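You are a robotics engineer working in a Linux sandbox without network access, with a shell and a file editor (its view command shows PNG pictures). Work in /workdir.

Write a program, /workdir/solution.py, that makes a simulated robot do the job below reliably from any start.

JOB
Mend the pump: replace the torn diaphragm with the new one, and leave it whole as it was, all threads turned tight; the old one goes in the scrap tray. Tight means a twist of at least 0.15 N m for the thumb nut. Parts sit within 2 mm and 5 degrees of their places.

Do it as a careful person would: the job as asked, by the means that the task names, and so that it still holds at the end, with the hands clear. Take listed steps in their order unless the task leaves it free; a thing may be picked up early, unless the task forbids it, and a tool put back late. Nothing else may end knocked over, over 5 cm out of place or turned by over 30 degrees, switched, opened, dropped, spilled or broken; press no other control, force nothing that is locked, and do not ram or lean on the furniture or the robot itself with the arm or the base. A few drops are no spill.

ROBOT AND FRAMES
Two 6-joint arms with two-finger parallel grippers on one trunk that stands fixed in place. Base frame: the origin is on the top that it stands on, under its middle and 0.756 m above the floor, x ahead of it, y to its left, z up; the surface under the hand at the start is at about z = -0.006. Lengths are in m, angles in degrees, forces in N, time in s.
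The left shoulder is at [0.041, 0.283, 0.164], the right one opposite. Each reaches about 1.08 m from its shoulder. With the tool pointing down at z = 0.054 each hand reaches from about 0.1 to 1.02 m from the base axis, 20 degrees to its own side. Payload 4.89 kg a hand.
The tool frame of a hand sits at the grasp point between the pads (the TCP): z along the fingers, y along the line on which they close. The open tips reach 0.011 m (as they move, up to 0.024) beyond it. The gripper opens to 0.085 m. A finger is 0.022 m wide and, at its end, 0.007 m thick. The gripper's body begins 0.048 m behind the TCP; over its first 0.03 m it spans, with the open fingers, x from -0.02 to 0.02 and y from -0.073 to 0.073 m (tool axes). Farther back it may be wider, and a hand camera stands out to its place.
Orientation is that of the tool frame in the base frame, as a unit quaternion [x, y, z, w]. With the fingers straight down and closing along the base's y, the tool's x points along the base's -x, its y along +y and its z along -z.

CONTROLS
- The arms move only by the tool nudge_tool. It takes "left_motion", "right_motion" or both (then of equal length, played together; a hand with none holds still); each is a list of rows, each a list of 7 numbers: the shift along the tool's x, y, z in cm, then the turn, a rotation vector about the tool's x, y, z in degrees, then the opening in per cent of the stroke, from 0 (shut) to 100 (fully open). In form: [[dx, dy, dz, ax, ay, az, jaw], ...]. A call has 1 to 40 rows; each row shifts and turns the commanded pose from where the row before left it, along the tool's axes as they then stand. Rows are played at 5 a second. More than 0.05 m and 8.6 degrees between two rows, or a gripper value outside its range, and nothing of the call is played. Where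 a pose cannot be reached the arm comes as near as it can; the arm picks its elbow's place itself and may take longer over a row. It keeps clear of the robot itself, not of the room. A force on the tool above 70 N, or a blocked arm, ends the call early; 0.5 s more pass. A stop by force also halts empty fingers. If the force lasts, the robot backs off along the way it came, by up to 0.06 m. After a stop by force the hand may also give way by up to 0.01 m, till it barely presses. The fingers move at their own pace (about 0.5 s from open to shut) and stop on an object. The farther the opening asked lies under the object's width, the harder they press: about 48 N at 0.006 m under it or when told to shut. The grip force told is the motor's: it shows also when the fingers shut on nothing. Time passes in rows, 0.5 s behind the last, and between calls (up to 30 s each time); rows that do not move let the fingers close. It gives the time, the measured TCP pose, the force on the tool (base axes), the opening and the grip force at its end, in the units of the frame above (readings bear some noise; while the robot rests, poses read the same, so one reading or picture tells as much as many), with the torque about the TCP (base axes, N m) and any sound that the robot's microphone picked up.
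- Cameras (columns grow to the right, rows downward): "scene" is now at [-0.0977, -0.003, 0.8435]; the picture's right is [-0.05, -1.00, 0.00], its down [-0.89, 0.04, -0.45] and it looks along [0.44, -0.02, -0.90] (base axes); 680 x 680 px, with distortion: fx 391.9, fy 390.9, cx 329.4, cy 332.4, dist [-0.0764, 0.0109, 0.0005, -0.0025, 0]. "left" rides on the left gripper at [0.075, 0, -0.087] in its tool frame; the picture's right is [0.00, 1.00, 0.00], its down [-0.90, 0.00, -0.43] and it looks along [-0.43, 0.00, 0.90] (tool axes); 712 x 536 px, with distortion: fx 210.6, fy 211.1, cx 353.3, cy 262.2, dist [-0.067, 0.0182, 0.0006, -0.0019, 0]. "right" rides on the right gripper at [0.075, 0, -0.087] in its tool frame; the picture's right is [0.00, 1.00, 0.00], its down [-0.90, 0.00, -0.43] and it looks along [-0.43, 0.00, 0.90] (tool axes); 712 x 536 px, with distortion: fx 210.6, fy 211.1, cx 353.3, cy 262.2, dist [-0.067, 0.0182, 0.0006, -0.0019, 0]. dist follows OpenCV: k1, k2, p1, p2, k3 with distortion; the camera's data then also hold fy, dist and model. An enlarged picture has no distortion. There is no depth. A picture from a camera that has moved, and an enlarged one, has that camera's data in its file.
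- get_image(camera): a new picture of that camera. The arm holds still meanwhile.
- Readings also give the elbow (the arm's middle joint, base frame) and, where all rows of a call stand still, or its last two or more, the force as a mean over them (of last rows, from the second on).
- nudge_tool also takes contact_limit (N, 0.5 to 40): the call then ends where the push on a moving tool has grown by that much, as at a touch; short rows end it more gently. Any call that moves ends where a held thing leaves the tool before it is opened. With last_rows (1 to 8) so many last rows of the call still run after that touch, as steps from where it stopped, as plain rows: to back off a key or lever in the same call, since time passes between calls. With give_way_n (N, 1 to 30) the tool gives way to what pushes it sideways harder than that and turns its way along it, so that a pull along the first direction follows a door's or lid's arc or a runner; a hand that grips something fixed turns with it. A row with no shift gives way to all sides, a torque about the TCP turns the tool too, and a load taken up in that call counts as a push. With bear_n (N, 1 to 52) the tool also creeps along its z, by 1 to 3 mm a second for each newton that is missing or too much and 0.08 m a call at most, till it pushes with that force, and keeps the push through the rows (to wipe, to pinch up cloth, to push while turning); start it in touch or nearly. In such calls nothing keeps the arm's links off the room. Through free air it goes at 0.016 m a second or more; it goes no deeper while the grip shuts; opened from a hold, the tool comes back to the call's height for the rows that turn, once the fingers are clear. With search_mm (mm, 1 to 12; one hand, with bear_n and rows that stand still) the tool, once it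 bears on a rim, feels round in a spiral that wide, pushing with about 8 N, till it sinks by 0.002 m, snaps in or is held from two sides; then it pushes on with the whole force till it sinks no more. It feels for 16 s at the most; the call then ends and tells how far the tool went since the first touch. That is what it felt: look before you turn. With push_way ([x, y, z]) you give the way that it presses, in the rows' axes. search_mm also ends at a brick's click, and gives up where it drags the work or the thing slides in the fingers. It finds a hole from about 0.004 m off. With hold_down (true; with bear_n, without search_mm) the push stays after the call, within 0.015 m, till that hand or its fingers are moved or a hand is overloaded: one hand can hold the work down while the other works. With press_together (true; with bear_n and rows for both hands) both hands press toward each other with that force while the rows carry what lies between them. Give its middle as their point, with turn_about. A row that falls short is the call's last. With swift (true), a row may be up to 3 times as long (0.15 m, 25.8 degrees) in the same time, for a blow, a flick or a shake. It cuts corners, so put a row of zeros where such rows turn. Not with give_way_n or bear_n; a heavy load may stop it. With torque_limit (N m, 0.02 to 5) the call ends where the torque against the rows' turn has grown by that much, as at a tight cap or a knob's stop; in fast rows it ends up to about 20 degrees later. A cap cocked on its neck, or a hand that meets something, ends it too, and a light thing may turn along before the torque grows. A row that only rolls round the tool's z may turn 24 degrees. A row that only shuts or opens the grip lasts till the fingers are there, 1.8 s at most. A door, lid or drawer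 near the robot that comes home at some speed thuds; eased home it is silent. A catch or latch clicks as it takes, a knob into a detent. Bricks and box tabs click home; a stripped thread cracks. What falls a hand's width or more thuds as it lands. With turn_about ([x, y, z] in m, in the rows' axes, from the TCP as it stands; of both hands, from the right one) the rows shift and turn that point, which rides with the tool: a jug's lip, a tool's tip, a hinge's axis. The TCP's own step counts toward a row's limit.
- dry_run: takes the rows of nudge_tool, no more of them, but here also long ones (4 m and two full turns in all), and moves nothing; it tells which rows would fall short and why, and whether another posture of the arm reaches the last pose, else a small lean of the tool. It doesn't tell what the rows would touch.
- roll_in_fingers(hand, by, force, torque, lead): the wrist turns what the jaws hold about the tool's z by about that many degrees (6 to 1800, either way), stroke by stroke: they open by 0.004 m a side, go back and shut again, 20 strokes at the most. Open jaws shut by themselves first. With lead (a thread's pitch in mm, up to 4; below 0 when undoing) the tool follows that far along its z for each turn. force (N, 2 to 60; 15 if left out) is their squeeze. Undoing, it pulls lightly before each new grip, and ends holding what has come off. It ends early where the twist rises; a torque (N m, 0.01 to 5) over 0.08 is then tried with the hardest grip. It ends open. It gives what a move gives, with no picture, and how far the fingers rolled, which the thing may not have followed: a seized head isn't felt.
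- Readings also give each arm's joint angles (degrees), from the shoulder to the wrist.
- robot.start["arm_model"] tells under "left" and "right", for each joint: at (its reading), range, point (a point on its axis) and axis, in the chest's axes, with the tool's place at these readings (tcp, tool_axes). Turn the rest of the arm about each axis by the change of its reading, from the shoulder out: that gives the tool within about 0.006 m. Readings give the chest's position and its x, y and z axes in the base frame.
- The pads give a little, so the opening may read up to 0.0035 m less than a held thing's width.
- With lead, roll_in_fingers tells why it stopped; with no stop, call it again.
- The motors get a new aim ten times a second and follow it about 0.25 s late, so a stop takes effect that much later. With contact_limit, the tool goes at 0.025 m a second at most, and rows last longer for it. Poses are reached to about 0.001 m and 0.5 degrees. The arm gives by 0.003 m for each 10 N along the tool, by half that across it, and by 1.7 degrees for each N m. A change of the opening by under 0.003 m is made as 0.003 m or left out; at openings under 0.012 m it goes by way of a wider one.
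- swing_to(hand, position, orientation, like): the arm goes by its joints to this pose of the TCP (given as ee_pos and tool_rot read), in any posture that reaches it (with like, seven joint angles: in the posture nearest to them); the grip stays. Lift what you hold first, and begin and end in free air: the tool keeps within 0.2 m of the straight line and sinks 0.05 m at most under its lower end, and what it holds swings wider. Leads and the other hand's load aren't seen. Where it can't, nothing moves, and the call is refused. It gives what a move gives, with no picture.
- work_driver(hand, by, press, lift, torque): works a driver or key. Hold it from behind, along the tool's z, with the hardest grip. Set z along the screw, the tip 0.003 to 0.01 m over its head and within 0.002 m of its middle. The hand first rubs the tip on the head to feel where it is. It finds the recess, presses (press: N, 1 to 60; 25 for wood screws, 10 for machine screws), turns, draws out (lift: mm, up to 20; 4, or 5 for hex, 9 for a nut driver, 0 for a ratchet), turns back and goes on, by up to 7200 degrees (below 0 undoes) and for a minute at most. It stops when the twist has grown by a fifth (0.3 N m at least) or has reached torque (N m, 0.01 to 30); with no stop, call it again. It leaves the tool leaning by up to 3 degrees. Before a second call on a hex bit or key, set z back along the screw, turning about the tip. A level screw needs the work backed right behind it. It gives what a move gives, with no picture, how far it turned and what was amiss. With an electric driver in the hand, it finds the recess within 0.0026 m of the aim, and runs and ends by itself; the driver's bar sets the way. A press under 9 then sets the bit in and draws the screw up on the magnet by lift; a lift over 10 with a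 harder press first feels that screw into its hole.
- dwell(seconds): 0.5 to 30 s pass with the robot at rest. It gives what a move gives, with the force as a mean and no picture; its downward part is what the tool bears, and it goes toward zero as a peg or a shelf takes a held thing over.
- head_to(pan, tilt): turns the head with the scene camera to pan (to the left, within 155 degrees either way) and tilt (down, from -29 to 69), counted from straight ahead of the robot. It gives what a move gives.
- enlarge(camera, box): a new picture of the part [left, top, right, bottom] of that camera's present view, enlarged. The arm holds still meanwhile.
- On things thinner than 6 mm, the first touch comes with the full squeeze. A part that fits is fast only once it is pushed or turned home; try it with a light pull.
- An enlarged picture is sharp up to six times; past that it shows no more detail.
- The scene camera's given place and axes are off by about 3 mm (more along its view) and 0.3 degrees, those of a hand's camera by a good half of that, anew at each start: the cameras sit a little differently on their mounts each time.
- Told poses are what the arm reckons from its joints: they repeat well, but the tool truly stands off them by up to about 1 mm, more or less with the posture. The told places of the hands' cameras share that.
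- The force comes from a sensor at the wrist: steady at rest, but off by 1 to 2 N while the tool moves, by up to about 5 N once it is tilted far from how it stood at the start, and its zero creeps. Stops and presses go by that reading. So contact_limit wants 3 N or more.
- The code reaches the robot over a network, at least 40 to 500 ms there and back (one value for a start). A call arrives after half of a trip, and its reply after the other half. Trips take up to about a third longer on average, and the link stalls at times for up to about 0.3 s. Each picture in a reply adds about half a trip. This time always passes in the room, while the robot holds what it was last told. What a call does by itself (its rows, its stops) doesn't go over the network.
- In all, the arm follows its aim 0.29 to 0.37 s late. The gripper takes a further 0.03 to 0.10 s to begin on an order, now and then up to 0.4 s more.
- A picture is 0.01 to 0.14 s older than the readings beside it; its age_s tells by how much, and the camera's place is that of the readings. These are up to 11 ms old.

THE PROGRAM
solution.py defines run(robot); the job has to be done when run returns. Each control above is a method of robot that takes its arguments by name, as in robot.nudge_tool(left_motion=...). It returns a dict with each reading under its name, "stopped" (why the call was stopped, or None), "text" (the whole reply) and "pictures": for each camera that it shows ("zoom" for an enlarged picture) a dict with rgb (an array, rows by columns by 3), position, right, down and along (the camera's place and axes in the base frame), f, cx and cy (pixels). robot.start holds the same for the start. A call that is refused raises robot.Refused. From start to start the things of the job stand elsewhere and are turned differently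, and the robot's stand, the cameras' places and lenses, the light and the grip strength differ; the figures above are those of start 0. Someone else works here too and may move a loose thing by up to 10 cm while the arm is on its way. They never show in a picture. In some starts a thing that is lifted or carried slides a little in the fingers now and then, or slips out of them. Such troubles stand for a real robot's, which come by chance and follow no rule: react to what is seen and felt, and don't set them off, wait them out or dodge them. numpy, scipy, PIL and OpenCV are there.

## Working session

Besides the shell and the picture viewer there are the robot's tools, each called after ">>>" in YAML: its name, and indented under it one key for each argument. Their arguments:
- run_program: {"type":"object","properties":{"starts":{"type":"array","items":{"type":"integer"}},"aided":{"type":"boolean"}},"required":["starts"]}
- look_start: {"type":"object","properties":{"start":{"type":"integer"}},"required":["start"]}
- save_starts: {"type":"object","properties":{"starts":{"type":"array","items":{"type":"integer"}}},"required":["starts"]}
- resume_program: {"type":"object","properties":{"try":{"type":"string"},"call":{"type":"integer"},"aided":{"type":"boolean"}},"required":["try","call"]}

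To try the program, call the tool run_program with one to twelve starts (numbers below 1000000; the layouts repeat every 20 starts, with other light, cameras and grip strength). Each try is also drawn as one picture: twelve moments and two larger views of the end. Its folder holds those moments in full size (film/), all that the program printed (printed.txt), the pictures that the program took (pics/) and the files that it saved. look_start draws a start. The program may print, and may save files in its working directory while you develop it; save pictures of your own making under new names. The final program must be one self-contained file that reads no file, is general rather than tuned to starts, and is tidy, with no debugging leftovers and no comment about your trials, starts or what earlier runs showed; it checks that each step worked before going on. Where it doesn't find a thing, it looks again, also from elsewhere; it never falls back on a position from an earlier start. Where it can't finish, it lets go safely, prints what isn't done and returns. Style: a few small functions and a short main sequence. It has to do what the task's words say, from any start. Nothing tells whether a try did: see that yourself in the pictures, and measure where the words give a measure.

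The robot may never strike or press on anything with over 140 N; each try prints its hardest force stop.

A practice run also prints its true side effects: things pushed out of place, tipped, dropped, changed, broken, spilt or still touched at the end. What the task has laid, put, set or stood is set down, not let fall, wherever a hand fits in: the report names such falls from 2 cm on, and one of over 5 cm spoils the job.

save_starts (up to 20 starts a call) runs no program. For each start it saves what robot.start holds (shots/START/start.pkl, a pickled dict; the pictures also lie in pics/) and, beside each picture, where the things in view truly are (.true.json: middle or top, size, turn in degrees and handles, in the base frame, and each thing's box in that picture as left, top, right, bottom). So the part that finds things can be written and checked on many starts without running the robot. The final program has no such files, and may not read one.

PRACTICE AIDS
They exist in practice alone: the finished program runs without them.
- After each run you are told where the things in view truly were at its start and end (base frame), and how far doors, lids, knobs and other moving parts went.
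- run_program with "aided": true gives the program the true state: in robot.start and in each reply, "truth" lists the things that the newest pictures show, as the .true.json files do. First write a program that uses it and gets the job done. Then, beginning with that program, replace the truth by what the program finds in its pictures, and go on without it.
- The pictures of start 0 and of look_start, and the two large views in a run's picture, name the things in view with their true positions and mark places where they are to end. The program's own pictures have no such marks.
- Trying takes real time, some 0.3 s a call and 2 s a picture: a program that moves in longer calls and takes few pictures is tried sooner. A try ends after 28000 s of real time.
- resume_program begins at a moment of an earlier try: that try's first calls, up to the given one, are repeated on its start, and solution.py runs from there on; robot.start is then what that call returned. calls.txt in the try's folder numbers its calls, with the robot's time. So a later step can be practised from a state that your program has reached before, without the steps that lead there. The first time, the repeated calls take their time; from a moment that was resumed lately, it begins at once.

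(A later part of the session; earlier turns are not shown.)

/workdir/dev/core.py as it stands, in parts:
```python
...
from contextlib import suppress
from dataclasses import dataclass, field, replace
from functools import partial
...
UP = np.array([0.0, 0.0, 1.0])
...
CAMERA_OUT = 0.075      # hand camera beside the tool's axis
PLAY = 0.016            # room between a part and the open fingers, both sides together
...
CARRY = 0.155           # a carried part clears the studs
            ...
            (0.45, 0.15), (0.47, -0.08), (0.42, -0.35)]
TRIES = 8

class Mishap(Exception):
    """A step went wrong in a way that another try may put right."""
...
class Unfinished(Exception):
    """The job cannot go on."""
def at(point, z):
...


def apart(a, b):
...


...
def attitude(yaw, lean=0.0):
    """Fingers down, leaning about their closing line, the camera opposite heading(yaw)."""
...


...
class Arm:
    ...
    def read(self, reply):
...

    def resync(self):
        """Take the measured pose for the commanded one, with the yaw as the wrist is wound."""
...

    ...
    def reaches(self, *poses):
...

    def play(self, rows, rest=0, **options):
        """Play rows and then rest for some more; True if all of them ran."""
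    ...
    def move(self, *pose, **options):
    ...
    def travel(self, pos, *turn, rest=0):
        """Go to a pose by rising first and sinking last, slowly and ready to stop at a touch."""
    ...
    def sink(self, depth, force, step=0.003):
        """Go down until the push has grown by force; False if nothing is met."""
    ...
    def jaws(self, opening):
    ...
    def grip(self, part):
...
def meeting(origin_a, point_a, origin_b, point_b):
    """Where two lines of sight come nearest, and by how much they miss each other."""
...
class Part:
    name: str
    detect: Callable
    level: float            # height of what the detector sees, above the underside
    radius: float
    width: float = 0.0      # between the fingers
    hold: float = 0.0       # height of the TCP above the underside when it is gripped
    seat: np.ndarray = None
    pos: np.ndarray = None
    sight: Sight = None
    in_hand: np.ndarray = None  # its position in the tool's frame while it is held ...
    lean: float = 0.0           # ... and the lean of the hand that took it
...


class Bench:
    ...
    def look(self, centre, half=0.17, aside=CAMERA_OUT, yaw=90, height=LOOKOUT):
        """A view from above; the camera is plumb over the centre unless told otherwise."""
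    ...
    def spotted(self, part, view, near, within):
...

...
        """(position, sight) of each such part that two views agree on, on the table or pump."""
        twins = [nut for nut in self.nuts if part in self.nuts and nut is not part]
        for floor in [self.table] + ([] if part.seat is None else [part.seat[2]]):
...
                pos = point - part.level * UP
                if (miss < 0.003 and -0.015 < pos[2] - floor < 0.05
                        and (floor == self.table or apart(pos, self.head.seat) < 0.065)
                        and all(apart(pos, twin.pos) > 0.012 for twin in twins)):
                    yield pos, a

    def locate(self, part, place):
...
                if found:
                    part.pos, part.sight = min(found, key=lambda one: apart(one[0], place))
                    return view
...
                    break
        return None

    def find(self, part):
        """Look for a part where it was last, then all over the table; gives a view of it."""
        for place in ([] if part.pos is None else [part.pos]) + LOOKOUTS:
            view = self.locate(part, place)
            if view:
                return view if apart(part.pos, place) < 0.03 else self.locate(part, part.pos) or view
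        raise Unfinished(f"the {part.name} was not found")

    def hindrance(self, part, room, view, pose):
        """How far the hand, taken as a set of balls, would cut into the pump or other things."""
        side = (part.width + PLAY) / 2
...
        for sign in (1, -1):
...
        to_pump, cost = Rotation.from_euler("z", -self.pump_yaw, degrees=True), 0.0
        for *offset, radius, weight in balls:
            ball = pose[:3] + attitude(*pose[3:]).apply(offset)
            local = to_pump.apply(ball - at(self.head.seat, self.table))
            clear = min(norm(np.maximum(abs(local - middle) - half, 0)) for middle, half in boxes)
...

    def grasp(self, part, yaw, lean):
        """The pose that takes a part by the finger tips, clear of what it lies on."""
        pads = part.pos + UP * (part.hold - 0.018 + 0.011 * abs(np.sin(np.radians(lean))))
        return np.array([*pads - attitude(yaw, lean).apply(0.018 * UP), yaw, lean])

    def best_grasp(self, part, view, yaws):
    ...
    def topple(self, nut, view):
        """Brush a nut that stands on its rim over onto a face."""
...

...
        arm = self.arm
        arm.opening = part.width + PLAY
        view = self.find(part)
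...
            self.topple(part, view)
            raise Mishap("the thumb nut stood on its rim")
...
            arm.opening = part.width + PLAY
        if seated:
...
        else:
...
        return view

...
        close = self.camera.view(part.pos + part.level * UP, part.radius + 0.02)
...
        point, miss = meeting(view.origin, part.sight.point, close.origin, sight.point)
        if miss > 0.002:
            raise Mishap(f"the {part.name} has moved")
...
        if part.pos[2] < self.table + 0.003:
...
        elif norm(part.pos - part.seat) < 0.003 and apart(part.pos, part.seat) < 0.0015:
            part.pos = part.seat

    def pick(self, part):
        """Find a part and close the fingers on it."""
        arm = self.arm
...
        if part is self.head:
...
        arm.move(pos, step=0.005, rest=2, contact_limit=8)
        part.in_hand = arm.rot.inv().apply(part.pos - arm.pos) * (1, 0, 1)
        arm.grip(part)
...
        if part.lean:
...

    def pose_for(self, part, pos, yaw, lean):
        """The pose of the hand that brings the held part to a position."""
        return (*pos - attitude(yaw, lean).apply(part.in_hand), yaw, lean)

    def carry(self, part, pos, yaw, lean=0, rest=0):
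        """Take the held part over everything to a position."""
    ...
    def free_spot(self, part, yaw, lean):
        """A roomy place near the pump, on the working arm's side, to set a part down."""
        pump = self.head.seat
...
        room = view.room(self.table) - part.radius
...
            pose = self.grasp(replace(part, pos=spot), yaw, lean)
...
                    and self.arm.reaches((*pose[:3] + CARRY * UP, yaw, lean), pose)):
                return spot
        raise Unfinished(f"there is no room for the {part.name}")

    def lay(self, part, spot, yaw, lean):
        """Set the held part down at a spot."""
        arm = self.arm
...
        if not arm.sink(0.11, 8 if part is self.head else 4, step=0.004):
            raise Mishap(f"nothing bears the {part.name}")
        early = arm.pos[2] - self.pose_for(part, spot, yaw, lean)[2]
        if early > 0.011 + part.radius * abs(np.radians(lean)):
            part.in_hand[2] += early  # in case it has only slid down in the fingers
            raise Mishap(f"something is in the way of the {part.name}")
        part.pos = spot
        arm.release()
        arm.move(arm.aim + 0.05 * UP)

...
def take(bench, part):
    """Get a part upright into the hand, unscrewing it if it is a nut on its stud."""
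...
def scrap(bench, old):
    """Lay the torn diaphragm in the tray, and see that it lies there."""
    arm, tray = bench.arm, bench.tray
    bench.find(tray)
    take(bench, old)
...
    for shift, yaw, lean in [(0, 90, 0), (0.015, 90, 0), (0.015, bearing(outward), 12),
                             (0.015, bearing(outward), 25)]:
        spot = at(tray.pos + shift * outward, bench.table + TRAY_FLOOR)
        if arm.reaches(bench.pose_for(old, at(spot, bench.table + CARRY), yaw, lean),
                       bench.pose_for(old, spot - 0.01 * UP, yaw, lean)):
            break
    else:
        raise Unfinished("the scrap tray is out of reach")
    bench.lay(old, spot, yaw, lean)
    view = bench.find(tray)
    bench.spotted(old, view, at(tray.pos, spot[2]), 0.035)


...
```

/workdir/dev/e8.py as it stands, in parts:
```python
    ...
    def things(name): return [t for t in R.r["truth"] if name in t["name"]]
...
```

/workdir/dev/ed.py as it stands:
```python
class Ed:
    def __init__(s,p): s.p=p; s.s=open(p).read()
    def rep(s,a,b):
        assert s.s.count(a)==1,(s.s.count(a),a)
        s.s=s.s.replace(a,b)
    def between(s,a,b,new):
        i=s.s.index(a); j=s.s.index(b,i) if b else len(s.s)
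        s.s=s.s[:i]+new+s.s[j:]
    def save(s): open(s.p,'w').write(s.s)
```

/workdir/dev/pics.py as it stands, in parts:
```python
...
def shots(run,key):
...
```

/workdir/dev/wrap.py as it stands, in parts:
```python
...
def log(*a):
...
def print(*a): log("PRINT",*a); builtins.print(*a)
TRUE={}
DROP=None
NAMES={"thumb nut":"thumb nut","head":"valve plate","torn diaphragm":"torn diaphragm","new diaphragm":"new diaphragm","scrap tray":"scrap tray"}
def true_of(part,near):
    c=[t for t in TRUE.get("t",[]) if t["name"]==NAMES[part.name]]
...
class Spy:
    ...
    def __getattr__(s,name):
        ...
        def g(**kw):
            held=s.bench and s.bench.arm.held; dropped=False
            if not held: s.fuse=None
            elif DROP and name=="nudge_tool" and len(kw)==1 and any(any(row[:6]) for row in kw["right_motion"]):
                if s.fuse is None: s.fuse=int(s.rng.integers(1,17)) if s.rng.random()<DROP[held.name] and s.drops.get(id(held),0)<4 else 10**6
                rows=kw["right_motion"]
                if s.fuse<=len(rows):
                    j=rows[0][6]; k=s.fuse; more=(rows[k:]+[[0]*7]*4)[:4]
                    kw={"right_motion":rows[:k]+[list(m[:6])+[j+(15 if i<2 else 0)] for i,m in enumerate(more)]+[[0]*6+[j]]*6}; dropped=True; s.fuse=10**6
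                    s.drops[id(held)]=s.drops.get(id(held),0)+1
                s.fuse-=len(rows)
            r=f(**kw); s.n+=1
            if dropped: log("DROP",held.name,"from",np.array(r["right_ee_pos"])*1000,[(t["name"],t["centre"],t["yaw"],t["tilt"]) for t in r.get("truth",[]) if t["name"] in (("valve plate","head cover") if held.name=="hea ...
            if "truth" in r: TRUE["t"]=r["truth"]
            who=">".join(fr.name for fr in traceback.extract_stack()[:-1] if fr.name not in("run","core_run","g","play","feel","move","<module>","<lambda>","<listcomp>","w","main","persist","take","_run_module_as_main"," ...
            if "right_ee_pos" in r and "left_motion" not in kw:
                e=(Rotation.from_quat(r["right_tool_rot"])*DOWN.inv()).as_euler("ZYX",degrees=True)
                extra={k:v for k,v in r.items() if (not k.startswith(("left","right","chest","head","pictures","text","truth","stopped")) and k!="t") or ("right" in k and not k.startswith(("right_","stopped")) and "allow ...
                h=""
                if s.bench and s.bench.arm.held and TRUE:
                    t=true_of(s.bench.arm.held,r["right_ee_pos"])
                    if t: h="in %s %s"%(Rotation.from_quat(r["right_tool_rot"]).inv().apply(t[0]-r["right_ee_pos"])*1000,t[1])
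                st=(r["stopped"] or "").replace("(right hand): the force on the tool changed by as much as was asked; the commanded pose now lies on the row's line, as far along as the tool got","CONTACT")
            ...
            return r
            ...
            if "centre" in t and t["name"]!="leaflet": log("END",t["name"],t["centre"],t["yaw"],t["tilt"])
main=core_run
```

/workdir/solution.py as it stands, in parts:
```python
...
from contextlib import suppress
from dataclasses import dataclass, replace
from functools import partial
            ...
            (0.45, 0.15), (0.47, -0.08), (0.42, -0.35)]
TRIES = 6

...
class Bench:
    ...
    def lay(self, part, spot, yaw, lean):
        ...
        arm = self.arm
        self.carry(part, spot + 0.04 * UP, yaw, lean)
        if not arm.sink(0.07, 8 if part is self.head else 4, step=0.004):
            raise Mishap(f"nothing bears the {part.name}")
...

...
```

```bash
cd /workdir && python - <<'EOF'
import sys; sys.path.insert(0,'dev')
from ed import Ed
e=Ed('dev/core.py')
e.between('''    def locate(self''','''    def find(self''','''    def matches(self, part, view, other):
        """(position, sight) of each such part that two views agree on, on the table or pump."""
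        twins = [nut for nut in self.nuts if part in self.nuts and nut is not part]
        for floor in [self.table] + ([] if part.seat is None else [part.seat[2]]):
            for a, b in product(*(part.detect(one, floor + part.level) for one in (view, other))):
                point, miss = meeting(view.origin, a.point, other.origin, b.point)
                pos = point - part.level * UP
                if (miss < 0.003 and -0.015 < pos[2] - floor < 0.05
                        and (floor == self.table or apart(pos, self.head.seat) < 0.065)
                        and all(apart(pos, twin.pos) > 0.012 for twin in twins)):
                    yield pos, a

    def locate(self, part, place):
        """Look for a part from over a place and from beside it; gives the first view if found."""
        centre = at(place, self.table)
        with suppress(OutOfReach):
            view = self.look(centre)
            for aside in (0, 2 * CAMERA_OUT):
                found = list(self.matches(part, view, self.look(centre, aside=aside)))
                if found:
                    part.pos, part.sight = min(found, key=lambda one: apart(one[0], place))
                    return view
                if not part.detect(view, self.table + part.level):
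                    break
        return None

''')
e.between('''    def hindrance(''','''    def grasp(''','''    def hindrance(self, part, room, view, pose):
        """How far the hand, taken as a set of balls, would cut into the pump or other things."""
        side = (part.width + PLAY) / 2
        balls = [(0, 0, -0.11, 0.043, 0.3), (0.08, 0, -0.1, 0.04, 0.3)]  # place, radius, weight
        for sign in (1, -1):
            balls += [(0, sign * (side + 0.002), 0.012, 0.012, 3),
                      (0, sign * (side + 0.02), -0.04, 0.022, 0.2),
                      (0, sign * 0.05, -0.08, 0.024, 0.2)]
        boxes = [((0, 0, 0), (0.034, 0.055, 0.145)),        # middle and half size of the body,
                 ((0.09, 0, 0), (0.06, 0.038, 0.08)),       # the motor
                 ((0.04, 0, 0), (0.008, 0.026, 0.125))]     # and the ports
        to_pump, cost = Rotation.from_euler("z", -self.pump_yaw, degrees=True), 0.0
        for *offset, radius, weight in balls:
            ball = pose[:3] + attitude(*pose[3:]).apply(offset)
            local = to_pump.apply(ball - at(self.head.seat, self.table))
            clear = min(norm(np.maximum(abs(local - middle) - half, 0)) for middle, half in boxes)
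            cost += 15 * max(radius - clear, 0) + weight * max(radius - room[view.cell(ball)], 0)
        failed = sum(apart(pose, old) < 0.01 and abs(pose[3] - old[3]) < 20 for old in part.tried)
        return cost + 0.03 * failed + abs(pose[3] - 90) * 1e-5 + abs(pose[4]) * 1.5e-3

''')
e.between('''    def pick(self''','''    def pose_for(''','''    def approach(self, part):
        """Find a part and bring the open fingers near it; gives the view that it was found in."""
        arm = self.arm
        arm.opening = part.width + PLAY
        view = self.find(part)
        seated = apart(part.pos, part.seat) < 0.008 and part.pos[2] > self.table + 0.06
        if part in self.nuts and not seated and part.sight.width < 0.78 * part.sight.length:
            self.topple(part, view)
            raise Mishap("the thumb nut stood on its rim")
        if part is self.old:  # with its boss down it is taken by the rim
            part.level, part.width = (0.015, 0.052) if part.sight.fill > 0.93 else (0.003, 0.018)
            arm.opening = part.width + PLAY
        if seated:
            pose = self.grasp(part, self.pump_yaw + 90, 0)
        elif part.width > 0.03:
            pose = self.best_grasp(part, view, part.sight.yaw % 180 + np.array([-90, 90]))
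        else:
            pose = self.best_grasp(part, view, range(-90, 211, 15))
        part.tried.append(pose)
        arm.travel(pose[:3] - attitude(*pose[3:]).apply(0.05 * UP), *pose[3:], rest=2)
        return view

    def pinpoint(self, part, view):
        """Correct a part's position with a look from close by."""
        close = self.camera.view(part.pos + part.level * UP, part.radius + 0.02)
        sight = self.spotted(part, close, part.pos, 0.015)
        point, miss = meeting(view.origin, part.sight.point, close.origin, sight.point)
        if miss > 0.002:
            raise Mishap(f"the {part.name} has moved")
        part.pos, part.sight = point - part.level * UP, sight
        if part.pos[2] < self.table + 0.003:
            part.pos = at(self.spotted(part, close, at(part.pos, self.table), 0.01).point, self.table)
        elif norm(part.pos - part.seat) < 0.003 and apart(part.pos, part.seat) < 0.0015:
            part.pos = part.seat

    def pick(self, part):
        """Find a part and close the fingers on it."""
        arm = self.arm
        self.pinpoint(part, self.approach(part))
        yaw, part.lean = arm.yaw, arm.lean
        if part is self.head:
            yaw += (part.sight.yaw - yaw) % 180 - 90
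        pos = self.grasp(part, yaw, part.lean)[:3]
        back = attitude(yaw, part.lean).apply(-0.04 * UP)
        arm.move(pos + back, yaw, contact_limit=8)
        arm.move(pos, step=0.005, rest=2, contact_limit=8)
        part.in_hand = arm.rot.inv().apply(part.pos - arm.pos) * (1, 0, 1)
        arm.grip(part)
        part.tried.clear()
        if part.lean:
            arm.move(pos + back, contact_limit=20)

''')
e.rep('''    lean: float = 0.0           # ... and the lean of the hand that took it
''','''    lean: float = 0.0           # ... and the lean of the hand that took it
    tried: list = field(default_factory=list)  # grasps that came to nothing
''')
e.rep('import dataclass, replace','import dataclass, field, replace')
e.between('''        pump = self.head.seat
''','''        raise Unfinished(f"there is no room''','''        pump = self.head.seat
        view = self.look(at(pump + (0.16, -0.24, 0), self.table), 0.3, aside=0)
        room = view.room(self.table) - part.radius
        spots = [(view.point(cell, self.table), min(room[tuple(cell)], 0.075))
                 for cell in np.argwhere(room[::15, ::15] > 0.03) * 15]
        for spot, _ in sorted(spots, key=lambda one: apart(one[0], pump + (0.1, -0.1, 0)) - 6 * one[1]):
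            pose = self.grasp(replace(part, pos=spot), yaw, lean)
            if (spot[1] < pump[1] - 0.08 and apart(spot, self.arm.foot) > 0.29
                    and self.arm.reaches((*pose[:3] + CARRY * UP, yaw, lean), pose)):
                return spot
''')
e.rep('''        self.carry(part, spot + 0.04 * UP, yaw, lean)
        if not arm.sink(0.07,''','''        self.carry(part, spot + 0.06 * UP, yaw, lean)
        if not arm.sink(0.11,''')
e.rep('''    take(bench, old)
    bench.find(tray)
''','''    bench.find(tray)
    take(bench, old)
''')
e.rep('TRIES = 6','TRIES = 8')
e.save()
EOF
grep -n "def scrap" -A22 dev/core.py
```

```text
692:def scrap(bench, old):
693-    """Lay the torn diaphragm in the tray, and see that it lies there."""
694-    arm, tray = bench.arm, bench.tray
695-    bench.find(tray)
696-    take(bench, old)
697-    outward = heading(bearing(tray.pos - arm.foot))
698-    for shift, yaw, lean in [(0, 90, 0), (0.015, 90, 0), (0.015, bearing(outward), 12),
699-                             (0.015, bearing(outward), 25)]:
700-        spot = at(tray.pos + shift * outward, bench.table + TRAY_FLOOR)
701-        if arm.reaches(bench.pose_for(old, at(spot, bench.table + CARRY), yaw, lean),
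702-                       bench.pose_for(old, spot - 0.01 * UP, yaw, lean)):
703-            break
704-    else:
705-        raise Unfinished("the scrap tray is out of reach")
706-    bench.lay(old, spot, yaw, lean)
707-    view = bench.find(tray)
708-    bench.spotted(old, view, at(tray.pos, spot[2]), 0.035)
709-
710-
711-def fit_diaphragm(bench, new):
712-    """Press the new diaphragm into the recess, and feel and see that it lies home."""
713-    arm = bench.arm
714-    take(bench, new)
```

```bash
cd /workdir && python - <<'EOF'
import sys; sys.path.insert(0,'dev')
from ed import Ed
e=Ed('dev/core.py')
e.rep('''        seated = apart(part.pos, part.seat) < 0.008 and part.pos[2] > self.table + 0.06
        if part in self.nuts and not seated and part''','''        low = part.pos[2] < self.table + 0.06
        if part in self.nuts and low and part''')
e.rep('''        if seated:
''','''        if apart(part.pos, part.seat) < 0.008 and not low:
''')
e.save()
e=Ed('dev/wrap.py')
e.rep('s.rng.integers(1,17)','s.rng.integers(1,11)')
e.rep('DROP=None\n','DROP=None\nMEASURE=False\n')
e.rep('''main=core_run''','''    if MEASURE and all(n.pos is n.seat for n in spy.bench.nuts):
        b=spy.bench; a=b.arm
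        for n in b.nuts:
            a.opening=0.038; a.travel(n.seat+(n.hold+0.04)*UP,90,0); a.travel(n.seat+(n.hold+0.001)*UP,90,0,rest=2); a.jaws(0.013); T=[a.reply["right_ft_torque"][2]]
            for k in range(12): a.play([[0,0,0,0,0,-1 if k<6 else -5]]); T.append(a.reply["right_ft_torque"][2])
            log("EST undo torque",T); a.resync(); a.jaws(0.038); a.move(a.aim+0.04*UP)
main=core_run''')
e.save()
EOF
cat dev/core.py dev/wrap.py > solution.py; echo 'DROP={"thumb nut":0.5,"head":0.5,"torn diaphragm":0.5,"new diaphragm":0.4}; MEASURE=True' >> solution.py; python -c "import solution"
```

```text
(no output)
```

>>> run_program:
  starts: [101,102,104,105,106,108,113,114,118,110]
  aided: true

```text
start 101: the program ran to its end; ended at 552 s after 194 calls; force stops 0; side effects: none; picture: runs/014_start101/film.png
truly, at the start (base frame, m): new diaphragm middle [0.222, 0.043, 0.001], turned -175.0 degrees; valve plate middle [0.251, -0.108, 0.091], turned -94.0 degrees; head cover middle [0.26, -0.108, 0.112], turned -94.0 degrees; thumb nut middle [0.254, -0.07, 0.128], turned -94.0 degrees; thumb nut middle [0.248, -0.145, 0.128], turned -94.0 degrees; scrap top [0.322, -0.368, -0.004], turned -119.0 degrees; leaflet middle [0.446, 0.216, 0.125], turned -88.0 degrees
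truly, at the end (base frame, m): new diaphragm middle [0.222, 0.043, 0.001], turned -175.0 degrees; valve plate middle [0.251, -0.108, 0.091], turned -94.0 degrees; head cover middle [0.26, -0.108, 0.112], turned -94.0 degrees; thumb nut middle [0.254, -0.07, 0.128], turned -94.0 degrees; thumb nut middle [0.301, -0.188, 0.003], turned -47.0 degrees; scrap top [0.322, -0.368, -0.004], turned -119.0 degrees; scrap tray middle [0.322, -0.368, 0.004], turned -119.0 degrees
Trying again: the thumb nut is not in the fingers.
Trying again: the thumb nut stood on its rim.
Trying again: the thumb nut stood on its rim.
Trying again: the thumb nut stood on its rim.
Trying again: the thumb nut stood on its rim.
Trying again: the thumb nut stood on its rim.
Trying again: the thumb nut stood on its rim.
Trying again: the thumb nut stood on its rim.
Stopped: 8 tries failed. Not done: take the first nut off; take the second nut off; lift the head off; scrap the torn diaphragm; fit the new diaphragm; put the head back; fit and tighten the second nut; fit and tighten the first nut.

start 102: the program ran to its end; ended at 856 s after 283 calls; force stops 0; side effects: dp torn was dropped, not set down; picture: runs/014_start102/film.png
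truly, at the start (base frame, m): new diaphragm middle [0.359, 0.085, 0.0], turned 107.0 degrees; valve plate middle [0.256, -0.019, 0.091], turned -88.0 degrees; head cover middle [0.266, -0.019, 0.112], turned -88.0 degrees; thumb nut middle [0.255, 0.019, 0.128], turned -88.0 degrees; thumb nut middle [0.257, -0.057, 0.128], turned -88.0 degrees; scrap top [0.301, -0.202, -0.004], turned -63.0 degrees; leaflet middle [0.573, 0.278, 0.124], turned -79.0 degrees; scrap tray middle [0.301, -0.202, 0.004], turned -63.0 degrees
truly, at the end (base frame, m): new diaphragm middle [0.256, -0.019, 0.083], turned -85.0 degrees; valve plate middle [0.374, -0.417, 0.003], turned -82.0 degrees; inlet valve middle [0.363, -0.399, 0.021], turned -89.0 degrees; outlet valve middle [0.375, -0.438, 0.018], turned -92.0 degrees; head cover middle [0.322, -0.418, 0.028], turned -87.0 degrees; thumb nut middle [0.461, -0.288, -0.002], turned -91.0 degrees; thumb nut middle [0.462, -0.183, -0.002], turned -87.0 degrees; torn diaphragm middle [0.302, -0.202, 0.004], turned -21.0 degrees; scrap top [0.301, -0.202, -0.004], turned -63.0 degrees; scrap tray middle [0.301, -0.202, 0.004], turned -63.0 degrees
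Trying again: the torn diaphragm is not in the fingers.
Trying again: the torn diaphragm is not in the fingers.
Trying again: the torn diaphragm is not in the fingers.
Trying again: the head is not in the fingers.
Stopped: the head was not found. Not done: put the head back; fit and tighten the second nut; fit and tighten the first nut.

start 104: the program ran to its end; ended at 831 s after 226 calls; force stops 0; side effects: none; picture: runs/014_start104/film.png
truly, at the start (base frame, m): new diaphragm middle [0.368, 0.155, 0.004], turned 153.0 degrees; valve plate middle [0.223, 0.03, 0.095], turned -96.0 degrees; head cover middle [0.233, 0.029, 0.116], turned -96.0 degrees; thumb nut middle [0.227, 0.068, 0.132], turned -96.0 degrees; thumb nut middle [0.219, -0.008, 0.132], turned -96.0 degrees; scrap top [0.323, -0.151, 0.0], turned -58.0 degrees; leaflet middle [0.579, 0.188, 0.128], turned -101.0 degrees
truly, at the end (base frame, m): new diaphragm middle [0.368, 0.155, 0.004], turned 153.0 degrees; valve plate middle [0.223, 0.03, 0.095], turned -96.0 degrees; head cover middle [0.233, 0.029, 0.116], turned -96.0 degrees; thumb nut middle [0.373, -0.067, 0.006], turned -41.0 degrees; thumb nut middle [0.488, -0.104, 0.002], turned 1.0 degrees; scrap top [0.323, -0.152, 0.0], turned -59.0 degrees; scrap tray middle [0.323, -0.152, 0.008], turned -59.0 degrees; leaflet middle [0.579, 0.188, 0.128], turned -101.0 degrees
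Trying again: the thumb nut is not in the fingers.
Trying again: the thumb nut is not in the fingers.
Trying again: the thumb nut stood on its rim.
Trying again: the thumb nut stood on its rim.
Trying again: the thumb nut stood on its rim.
Trying again: the thumb nut stood on its rim.
Trying again: the thumb nut stood on its rim.
Trying again: the thumb nut stood on its rim.
Trying again: the thumb nut stood on its rim.
Stopped: 8 tries failed. Not done: take the second nut off; lift the head off; scrap the torn diaphragm; fit the new diaphragm; put the head back; fit and tighten the second nut; fit and tighten the first nut.

start 105: the program ran to its end; ended at 829 s after 302 calls; force stops 0; side effects: none; picture: runs/014_start105/film.png
truly, at the start (base frame, m): new diaphragm middle [0.228, 0.121, 0.005], turned 128.0 degrees; valve plate middle [0.158, -0.002, 0.095], turned -93.0 degrees; head cover middle [0.168, -0.003, 0.116], turned -93.0 degrees; thumb nut middle [0.16, 0.036, 0.132], turned -93.0 degrees; thumb nut middle [0.156, -0.04, 0.132], turned -93.0 degrees; scrap top [0.068, -0.189, 0.0], turned -70.0 degrees; leaflet middle [0.476, 0.171, 0.129], turned -79.0 degrees
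truly, at the end (base frame, m): new diaphragm middle [0.228, 0.121, 0.005], turned 128.0 degrees; valve plate middle [0.158, -0.002, 0.095], turned -93.0 degrees; head cover middle [0.168, -0.003, 0.116], turned -93.0 degrees; thumb nut middle [0.209, -0.038, 0.007], turned -68.0 degrees; thumb nut middle [0.288, -0.153, 0.002], turned -90.0 degrees; scrap top [0.068, -0.189, 0.0], turned -70.0 degrees; scrap tray middle [0.068, -0.189, 0.008], turned -70.0 degrees; leaflet middle [0.476, 0.171, 0.129], turned -79.0 degrees
Trying again: the thumb nut is not in the fingers.
Trying again: the hand met something on its way.
Trying again: the thumb nut is not in the fingers.
Trying again: the thumb nut is not where it was expected.
Trying again: the hand met something on its way.
Trying again: the thumb nut is not where it was expected.
Trying again: the thumb nut is not where it was expected.
Trying again: the hand met something on its way.
Stopped: 8 tries failed. Not done: take the second nut off; lift the head off; scrap the torn diaphragm; fit the new diaphragm; put the head back; fit and tighten the second nut; fit and tighten the first nut.

start 106: the program ran to its end; ended at 609 s after 164 calls; force stops 0; side effects: none; picture: runs/014_start106/film.png
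truly, at the start (base frame, m): new diaphragm middle [0.278, 0.201, 0.001], turned -82.0 degrees; valve plate middle [0.224, 0.016, 0.091], turned -97.0 degrees; head cover middle [0.234, 0.015, 0.112], turned -97.0 degrees; thumb nut middle [0.229, 0.054, 0.129], turned -97.0 degrees; thumb nut middle [0.22, -0.022, 0.129], turned -97.0 degrees; scrap top [0.35, -0.218, -0.004], turned -130.0 degrees; leaflet middle [0.501, 0.322, 0.125], turned -82.0 degrees; scrap tray middle [0.35, -0.218, 0.005], turned -130.0 degrees
truly, at the end (base frame, m): new diaphragm middle [0.278, 0.201, 0.001], turned -82.0 degrees; valve plate middle [0.454, -0.217, 0.019], turned -100.0 degrees; inlet valve middle [0.484, -0.196, 0.002], turned -126.0 degrees; outlet valve middle [0.475, -0.231, -0.001], turned 21.0 degrees; head cover middle [0.518, -0.214, 0.01], turned -104.0 degrees; thumb nut middle [0.52, -0.149, -0.001], turned -98.0 degrees; thumb nut middle [0.204, -0.15, -0.001], turned -98.0 degrees; torn diaphragm middle [0.224, 0.016, 0.084], turned -97.0 degrees; scrap top [0.35, -0.218, -0.004], turned -130.0 degrees; scrap tray middle [0.35, -0.218, 0.005], turned -130.0 degrees
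Trying again: the head is not in the fingers.
Stopped: the head was not found. Not done: lift the head off; scrap the torn diaphragm; fit the new diaphragm; put the head back; fit and tighten the second nut; fit and tighten the first nut.

start 108: the program ran to its end; ended at 867 s after 246 calls; force stops 0; side effects: none; picture: runs/014_start108/film.png
truly, at the start (base frame, m): new diaphragm middle [0.272, 0.167, 0.005], turned 108.0 degrees; valve plate middle [0.182, 0.069, 0.095], turned -88.0 degrees; head cover middle [0.191, 0.07, 0.116], turned -88.0 degrees; thumb nut middle [0.181, 0.107, 0.133], turned -88.0 degrees; thumb nut middle [0.183, 0.031, 0.133], turned -88.0 degrees; scrap top [0.375, -0.153, 0.0], turned -77.0 degrees; leaflet middle [0.47, 0.365, 0.129], turned -75.0 degrees; scrap tray middle [0.375, -0.153, 0.009], turned -77.0 degrees
truly, at the end (base frame, m): 
Trying again: the thumb nut is not in the fingers.
Trying again: the thumb nut is not in the fingers.
Trying again: the thumb nut is not where it was expected.
Trying again: the thumb nut is not in the fingers.
Trying again: the thumb nut stood on its rim.
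Trying again: the thumb nut stood on its rim.
Trying again: the thumb nut stood on its rim.
Trying again: the thumb nut stood on its rim.
Trying again: the thumb nut stood on its rim.
Trying again: the thumb nut stood on its rim.
Trying again: the thumb nut stood on its rim.
Stopped: 8 tries failed. Not done: take the second nut off; lift the head off; scrap the torn diaphragm; fit the new diaphragm; put the head back; fit and tighten the second nut; fit and tighten the first nut.

start 113: the program ran to its end; ended at 794 s after 255 calls; force stops 0; side effects: dp torn was dropped, not set down; picture: runs/014_start113/film.png
truly, at the start (base frame, m): new diaphragm middle [0.293, 0.207, 0.006], turned -70.0 degrees; valve plate middle [0.269, -0.027, 0.096], turned -95.0 degrees; head cover middle [0.279, -0.028, 0.117], turned -95.0 degrees; thumb nut middle [0.272, 0.011, 0.134], turned -95.0 degrees; thumb nut middle [0.266, -0.065, 0.134], turned -95.0 degrees; scrap top [0.396, -0.213, 0.001], turned -111.0 degrees; leaflet middle [0.585, 0.165, 0.13], turned -107.0 degrees; scrap tray middle [0.396, -0.213, 0.01], turned -111.0 degrees
truly, at the end (base frame, m): new diaphragm middle [0.293, 0.207, 0.006], turned -70.0 degrees; valve plate middle [0.564, -0.343, 0.008], turned -94.0 degrees; head cover middle [0.573, -0.344, 0.029], turned -94.0 degrees; thumb nut middle [0.564, -0.191, 0.004], turned -94.0 degrees; thumb nut middle [0.249, -0.177, 0.004], turned -91.0 degrees; torn diaphragm middle [0.385, -0.188, 0.01], turned 130.0 degrees; scrap top [0.397, -0.214, 0.001], turned -112.0 degrees; scrap tray middle [0.397, -0.214, 0.01], turned -112.0 degrees
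Trying again: the torn diaphragm is not in the fingers.
Trying again: the torn diaphragm is not where it was expected.
Trying again: the torn diaphragm is not where it was expected.
Trying again: the hand met something on its way.
Trying again: the hand met something on its way.
Trying again: the hand met something on its way.
Trying again: the torn diaphragm is not in the fingers.
Trying again: the torn diaphragm is not in the fingers.
Stopped: 8 tries failed. Not done: scrap the torn diaphragm; fit the new diaphragm; put the head back; fit and tighten the second nut; fit and tighten the first nut.

start 114: the program ran to its end; ended at 1009 s after 345 calls; force stops 0; side effects: none; picture: runs/014_start114/film.png
truly, at the start (base frame, m): new diaphragm middle [0.159, -0.105, 0.009], turned 59.0 degrees; valve plate middle [0.18, 0.024, 0.099], turned -89.0 degrees; head cover middle [0.189, 0.024, 0.12], turned -89.0 degrees; thumb nut middle [0.179, 0.062, 0.136], turned -89.0 degrees; thumb nut middle [0.181, -0.014, 0.136], turned -89.0 degrees; scrap top [0.322, -0.126, 0.004], turned -56.0 degrees; leaflet middle [0.502, 0.339, 0.132], turned -102.0 degrees
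truly, at the end (base frame, m): new diaphragm middle [0.159, -0.105, 0.009], turned 59.0 degrees; valve plate middle [0.413, -0.338, 0.021], turned -87.0 degrees; head cover middle [0.423, -0.342, 0.041], turned -88.0 degrees; thumb nut middle [0.49, -0.081, 0.006], turned 118.0 degrees; torn diaphragm middle [0.18, 0.024, 0.092], turned -89.0 degrees; scrap top [0.39, -0.325, 0.011], turned -87.0 degrees; scrap tray middle [0.39, -0.326, 0.019], turned -87.0 degrees
Trying again: the thumb nut is not in the fingers.
Trying again: the thumb nut is not in the fingers.
Trying again: the thumb nut is not in the fingers.
Trying again: the thumb nut stood on its rim.
Trying again: the thumb nut is not in the fingers.
Trying again: the head is not in the fingers.
Trying again: the head is not in the fingers.
Trying again: the head is not in the fingers.
Trying again: the head has moved.
Trying again: the head has moved.
Trying again: the head has moved.
Trying again: the head has moved.
Trying again: the head has moved.
Stopped: 8 tries failed. Not done: lift the head off; scrap the torn diaphragm; fit the new diaphragm; put the head back; fit and tighten the second nut; fit and tighten the first nut.

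start 118: the program ran to its end; ended at 672 s after 175 calls; force stops 0; side effects: none; picture: runs/014_start118/film.png
truly, at the start (base frame, m): new diaphragm middle [0.245, 0.252, 0.003], turned 48.0 degrees; valve plate middle [0.181, 0.033, 0.093], turned -90.0 degrees; head cover middle [0.19, 0.033, 0.114], turned -90.0 degrees; thumb nut middle [0.181, 0.071, 0.131], turned -90.0 degrees; thumb nut middle [0.18, -0.005, 0.131], turned -90.0 degrees; scrap top [0.315, -0.118, -0.002], turned -119.0 degrees; leaflet middle [0.467, 0.318, 0.127], turned -79.0 degrees; scrap tray middle [0.315, -0.118, 0.007], turned -119.0 degrees
truly, at the end (base frame, m): new diaphragm middle [0.245, 0.252, 0.003], turned 48.0 degrees; valve plate middle [0.181, 0.033, 0.093], turned -90.0 degrees; head cover middle [0.19, 0.033, 0.114], turned -90.0 degrees; thumb nut middle [0.327, -0.017, 0.005], turned 171.0 degrees; thumb nut middle [0.146, -0.132, 0.001], turned -90.0 degrees; scrap top [0.315, -0.119, -0.002], turned -119.0 degrees; scrap tray middle [0.315, -0.119, 0.007], turned -119.0 degrees; leaflet middle [0.467, 0.318, 0.127], turned -79.0 degrees
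Trying again: the thumb nut is not in the fingers.
Trying again: the hand met something on its way.
Trying again: the hand met something on its way.
Trying again: the hand met something on its way.
Trying again: the hand met something on its way.
Trying again: the hand met something on its way.
Trying again: the hand met something on its way.
Trying again: the hand met something on its way.
Stopped: 8 tries failed. Not done: take the second nut off; lift the head off; scrap the torn diaphragm; fit the new diaphragm; put the head back; fit and tighten the second nut; fit and tighten the first nut.

start 110: the program ran to its end; ended at 349 s after 119 calls; force stops 0; side effects: none; picture: runs/014_start110/film.png
truly, at the start (base frame, m): new diaphragm middle [0.077, 0.079, 0.005], turned -45.0 degrees; valve plate middle [0.199, 0.052, 0.095], turned -84.0 degrees; head cover middle [0.209, 0.053, 0.116], turned -84.0 degrees; thumb nut middle [0.195, 0.09, 0.132], turned -84.0 degrees; thumb nut middle [0.203, 0.014, 0.132], turned -84.0 degrees; scrap top [0.36, -0.084, 0.0], turned -82.0 degrees; leaflet middle [0.408, 0.406, 0.128], turned -100.0 degrees; scrap tray middle [0.36, -0.084, 0.008], turned -82.0 degrees
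truly, at the end (base frame, m): new diaphragm middle [0.077, 0.079, 0.005], turned -45.0 degrees; valve plate middle [0.199, 0.052, 0.095], turned -84.0 degrees; head cover middle [0.209, 0.053, 0.116], turned -84.0 degrees; thumb nut middle [0.195, 0.09, 0.132], turned -84.0 degrees; thumb nut middle [0.139, -0.388, 0.007], turned -109.0 degrees; scrap top [0.36, -0.084, 0.0], turned -82.0 degrees; scrap tray middle [0.36, -0.084, 0.008], turned -82.0 degrees
Trying again: the thumb nut is not in the fingers.
Stopped: the thumb nut was not found. Not done: take the first nut off; take the second nut off; lift the head off; scrap the torn diaphragm; fit the new diaphragm; put the head back; fit and tighten the second nut; fit and tighten the first nut.
```

```bash
cd /workdir && for s in 101 102 104 105 106 108 113 114 118 110; do echo == $s; grep -A1 -E "^DROP" runs/014_start$s/log.txt | grep -v "^--" | sed -e "s/'thumb nut', //g" -e "s/'[a-z]* diaphragm', //g" | awk '/^DROP/{printf "%s", substr($0,6,150); next} {print " <" $3 ">"}'; done
python - <<'EOF'
import sys; sys.path.insert(0,'/workdir/dev')
from pics import *
R='runs/014_start%d'
fs=[shots(R%s,'locate')[-2] for s in (101,104,105,108,118,113,114)]+shots(R%105,'pinpoint')[-1:]
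os.system('python dev/mont.py /tmp/m2.png 4 0.55 '+' '.join(fs))
EOF
```

```text
== 101
thumb nut from [ 355.1 -203.6  172.9] [([0.254, -0.07, 0.128], -94.0, 0), ([0.303, -0.19, 0.003], -47.0, 90)] <put_aside>lay>carry>travel>
== 102
torn diaphragm from [255.6 -18.1 177.5] [([0.256, -0.019, 0.083], -89.0, 0)] <scrap>lay>carry>travel>
torn diaphragm from [ 301.4 -201.9   86.6] [([0.301, -0.202, 0.004], -91.0, 0)] <scrap>lay>carry>
torn diaphragm from [ 301.8 -201.7  179.2] [([0.302, -0.202, 0.004], -66.0, 0)] <scrap>lay>carry>travel>
head from [ 372.3 -410.5  175.5] [('valve plate', [0.374, -0.417, 0.003], -82.0, 0), ('head cover', [0.322, -0.418, 0.028], -87.0, 90)] <fit_head>carry>travel>
== 104
thumb nut from [397.6 -91.4 176.9] [([0.227, 0.068, 0.132], -96.0, 0), ([0.339, -0.056, 0.002], 6.0, 180)] <put_aside>lay>carry>travel>
thumb nut from [ 414.5 -132.6  176.7] [([0.374, -0.067, 0.007], -41.0, 90), ([0.488, -0.104, 0.002], 1.0, 180)] <put_aside>lay>carry>travel>
== 105
thumb nut from [ 320.2 -102.7  178.2] [([0.209, -0.038, 0.007], -68.0, 90), ([0.288, -0.153, 0.002], -90.0, 0)] <put_aside>lay>carry>travel>
== 106
head from [ 519.5 -328.9  173.8] [('valve plate', [0.454, -0.217, 0.019], -100.0, 90), ('head cover', [0.518, -0.214, 0.01], -104.0, 22)] <put_aside>lay>carry>travel>
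== 108
thumb nut from [197.9 -46.1 178. ] [([0.181, 0.107, 0.133], -88.0, 0), ([0.186, -0.051, 0.003], -13.0, 180)] <put_aside>lay>carry>travel>
thumb nut from [217.9 -87.7 177.8] [] <put_aside>lay>carry>travel>
== 113
torn diaphragm from [ 375.7 -181.6  182.3] [([0.351, -0.122, 0.019], 134.0, 34)] <scrap>lay>carry>travel>
torn diaphragm from [ 397.  -214.5  181.6] [([0.383, -0.188, 0.01], 134.0, 0)] <scrap>lay>carry>travel>
torn diaphragm from [ 383.4 -188.9  183.9] [([0.385, -0.188, 0.01], 130.0, 0)] <scrap>lay>carry>travel>
== 114
thumb nut from [403.4 -95.3 181.1] [([0.179, 0.062, 0.136], -89.0, 0), ([0.347, -0.112, 0.01], -126.0, 180)] <put_aside>lay>carry>travel>
thumb nut from [ 346.8 -112.9  181.5] [([0.179, 0.062, 0.136], -89.0, 0), ([0.346, -0.11, 0.01], -138.0, 180)] <put_aside>lay>carry>travel>
thumb nut from [ 336.4 -153.9  180.7] [([0.312, -0.105, 0.015], 13.0, 90), ([0.49, -0.081, 0.006], 118.0, 180)] <put_aside>lay>carry>travel>
thumb nut from [ 327.8 -158.2  179.9] [([0.315, -0.115, 0.01], 57.0, 0), ([0.49, -0.081, 0.006], 118.0, 180)] <put_aside>lay>carry>travel>
head from [ 393.8 -257.4  180.4] [('valve plate', [0.346, -0.125, 0.015], -46.0, 0), ('head cover', [0.354, -0.117, 0.036], -46.0, 0)] <put_aside>lay>carry>travel>
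head from [ 504.2 -381.1  180.8] [('valve plate', [0.413, -0.338, 0.021], -87.0, 6), ('head cover', [0.423, -0.342, 0.041], -88.0, 6)] <put_aside>lay>carry>travel>
== 118
thumb nut from [360.5 -62.2 176.2] [([0.327, -0.017, 0.005], 171.0, 90), ([0.146, -0.132, 0.001], -90.0, 0)] <put_aside>lay>carry>travel>
== 110
thumb nut from [206.6 -49.6 176.8] [([0.195, 0.09, 0.132], -84.0, 0), ([0.139, -0.388, 0.007], -109.0, 90)] <put_aside>lay>carry>travel>
```

View /tmp/m2.png

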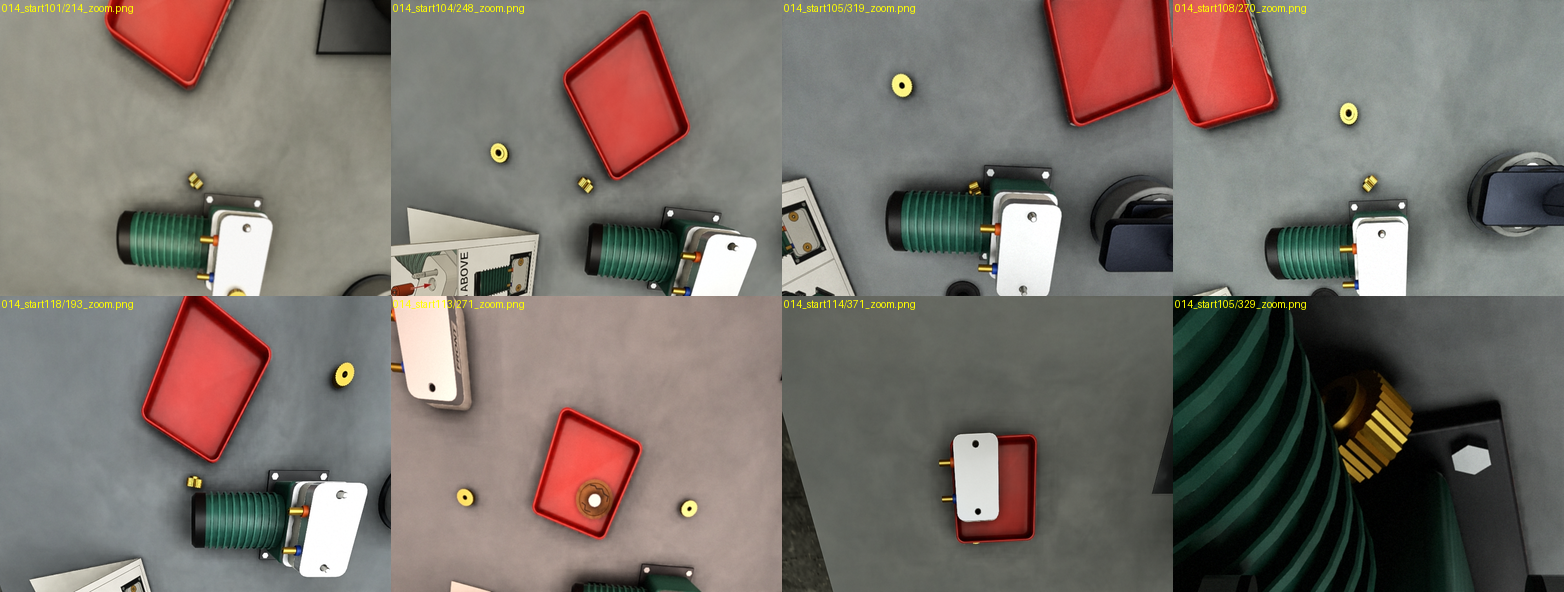

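```bash
cd /workdir && grep END runs/013_start119/log.txt; grep -E "EST pick thumb|PRINT" runs/013_start119/log.txt | cut -c1-120; cat > dev/slips.py <<'EOF'
import sys,re,glob
import numpy as np
for run in sys.argv[1:]:
    L=open(run+'/log.txt').read().split('\n'); last=None; out=[]; n=0; drop=False
    for l in L:
        if l.startswith('DROP'): drop=True; continue
        m=re.match(r'(\d+) ([\d.]+) (\S+) \[([^\]]*)\].*gap ([\d.]+) (in \[([^\]]*)\])?',l)
        if not m: continue
        t=float(m[2]); p=np.array(m[4].split(),float)
        if 'grip>' in m[3] or 'come off' in l: t0=t; p0=p; n+=('grip>' in m[3]); last=None if 'come off' not in l else np.array([0,0,26.5])
        if 'left the tool' in l and not drop: out.append('SLIP w%s t+%.1f dz%.0f dxy%.0f'%(w,t-t0,p[2]-p0[2],np.hypot(*(p-p0)[:2])))
        elif m[6] and not drop:
            h=np.array(m[7].split(),float); w=m[5]
            if last is not None and 2<h[2]-last[2]<30: out.append('slide w%s %.0fmm t+%.1f..%.1f'%(w,h[2]-last[2],tl-t0,t-t0))
            last=h
        tl=t; drop=False
    print(run[5:],n,'grips;','; '.join(out))
EOF
python dev/slips.py runs/01[234]_*
```

```text
END new diaphragm [0.253, 0.042, 0.085] -147.0 0
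END valve plate [0.253, 0.043, 0.092] -91.0 0
END head cover [0.263, 0.043, 0.113] -91.0 0
END thumb nut [0.254, 0.08, 0.129] 28.0 0
END thumb nut [0.253, 0.004, 0.129] 164.0 180
END torn diaphragm [0.312, -0.115, 0.006] -90.0 0
END scrap tray [0.313, -0.114, 0.006] -80.0 0
EST pick thumb nut [253.8   4.5 122.8] err [ 0.8  0.5 -0.2] (0, -91.0) [90.  26.2 22.1 70.5]
PRINT Trying again: the thumb nut is not in the fingers.
PRINT Trying again: the thumb nut stood on its rim.
EST pick thumb nut [408.4 -10.3  -7.2] err [ 0.4 -1.3 -0.2] (180, 90.0) [132.8  26.   22.6  73.9]
PRINT Trying again: the thumb nut is not in the fingers.
EST pick thumb nut [408.4  -9.3  -7.2] err [ 0.4 -1.3 -0.2] (180, 79.0) [127.7  26.1  22.5  74.4]
PRINT Trying again: the thumb nut is not in the fingers.
EST pick thumb nut [ 484.9 -102.5   -7.2] err [-0.1 -0.5 -0.2] (180, 55.0) [36.7 24.3 23.4 73. ]
EST pick thumb nut [254.8  80.4 122.8] err None None [81.  26.5 22.2 77.4]
EST pick thumb nut [485.1 -55.4  -7.2] err None None [90.  26.9 22.6 77.2]
PRINT Trying again: the thumb nut is not in the fingers.
EST pick thumb nut [469.  -46.   -7.2] err None None [48.4 26.5 23.  77.7]
EST pick thumb nut [169.9 -88.4  -7.2] err [ 0.9 -0.4 -0.2] (180, 55.0) [90.  26.1 22.3 77.3]
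PRINT Trying again: the thumb nut is not in the fingers.
PRINT Trying again: the thumb nut is not where it was expected.
EST pick thumb nut [ 122.1 -114.2   -7.2] err [ 0.1 -1.2 -0.2] (180, 79.0) [90.  26.1 22.3 77.7]
PRINT The pump is mended and both nuts are tight.
012_start101 6 grips; 
012_start103 8 grips; slide w21.9 6mm t+0.0..0.9
012_start105 10 grips; slide w22.0 2mm t+0.0..0.9; slide w18.0 5mm t+5.5..7.2; slide w21.6 2mm t+1.6..6.1; slide w21.6 5mm t+2.3..4.6; slide w21.6 5mm t+11.6..15.3; slide w21.6 3mm t+0.0..1.6
012_start107 9 grips; slide w54.0 6mm t+1.1..3.1; slide w17.9 3mm t+5.1..7.5; SLIP w21.6 t+26.8 dz232 dxy166
012_start109 8 grips; slide w22.0 2mm t+0.0..1.0
012_start110 8 grips; 
012_start111 10 grips; SLIP w22.0 t+23.9 dz232 dxy171
012_start112 8 grips; slide w18.0 4mm t+5.6..7.9
012_start115 8 grips; 
012_start116 10 grips; SLIP w21.8 t+26.3 dz242 dxy172; SLIP w21.8 t+26.5 dz234 dxy87
012_start117 0 grips; 
012_start118 0 grips; 
013_start101 12 grips; SLIP w21.6 t+1.6 dz155 dxy1
013_start102 7 grips; 
013_start104 6 grips; 
013_start106 3 grips; 
013_start108 8 grips; 
013_start113 9 grips; 
013_start114 8 grips; 
013_start117 9 grips; 
013_start118 13 grips; slide w21.6 5mm t+2.3..5.4
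013_start119 13 grips; 
014_start101 1 grips; 
014_start102 9 grips; 
014_start104 3 grips; 
014_start105 3 grips; slide w7.6 20mm t+0.0..0.9; SLIP w7.6 t+1.3 dz15 dxy0
014_start106 3 grips; 
014_start108 4 grips; SLIP w21.5 t+1.7 dz154 dxy0
014_start110 1 grips; 
014_start113 6 grips; 
014_start114 9 grips; 
014_start118 2 grips; 
```

```bash
cd /workdir && python - <<'EOF'
import sys; sys.path.insert(0,'/workdir/dev')
from pics import *
a=shots('runs/013_start119','pick>view'); b=shots('runs/013_start101','pick>view'); c=shots('runs/014_start114','pinpoint')
fs=[a[1],a[5],a[-1],b[-4],b[1],c[1],c[2],c[0]]
os.system('python dev/mont.py /tmp/m2.png 4 0.9 '+' '.join(f+':186,118,526,418' for f in fs))
EOF
```

```text
(no output)
```

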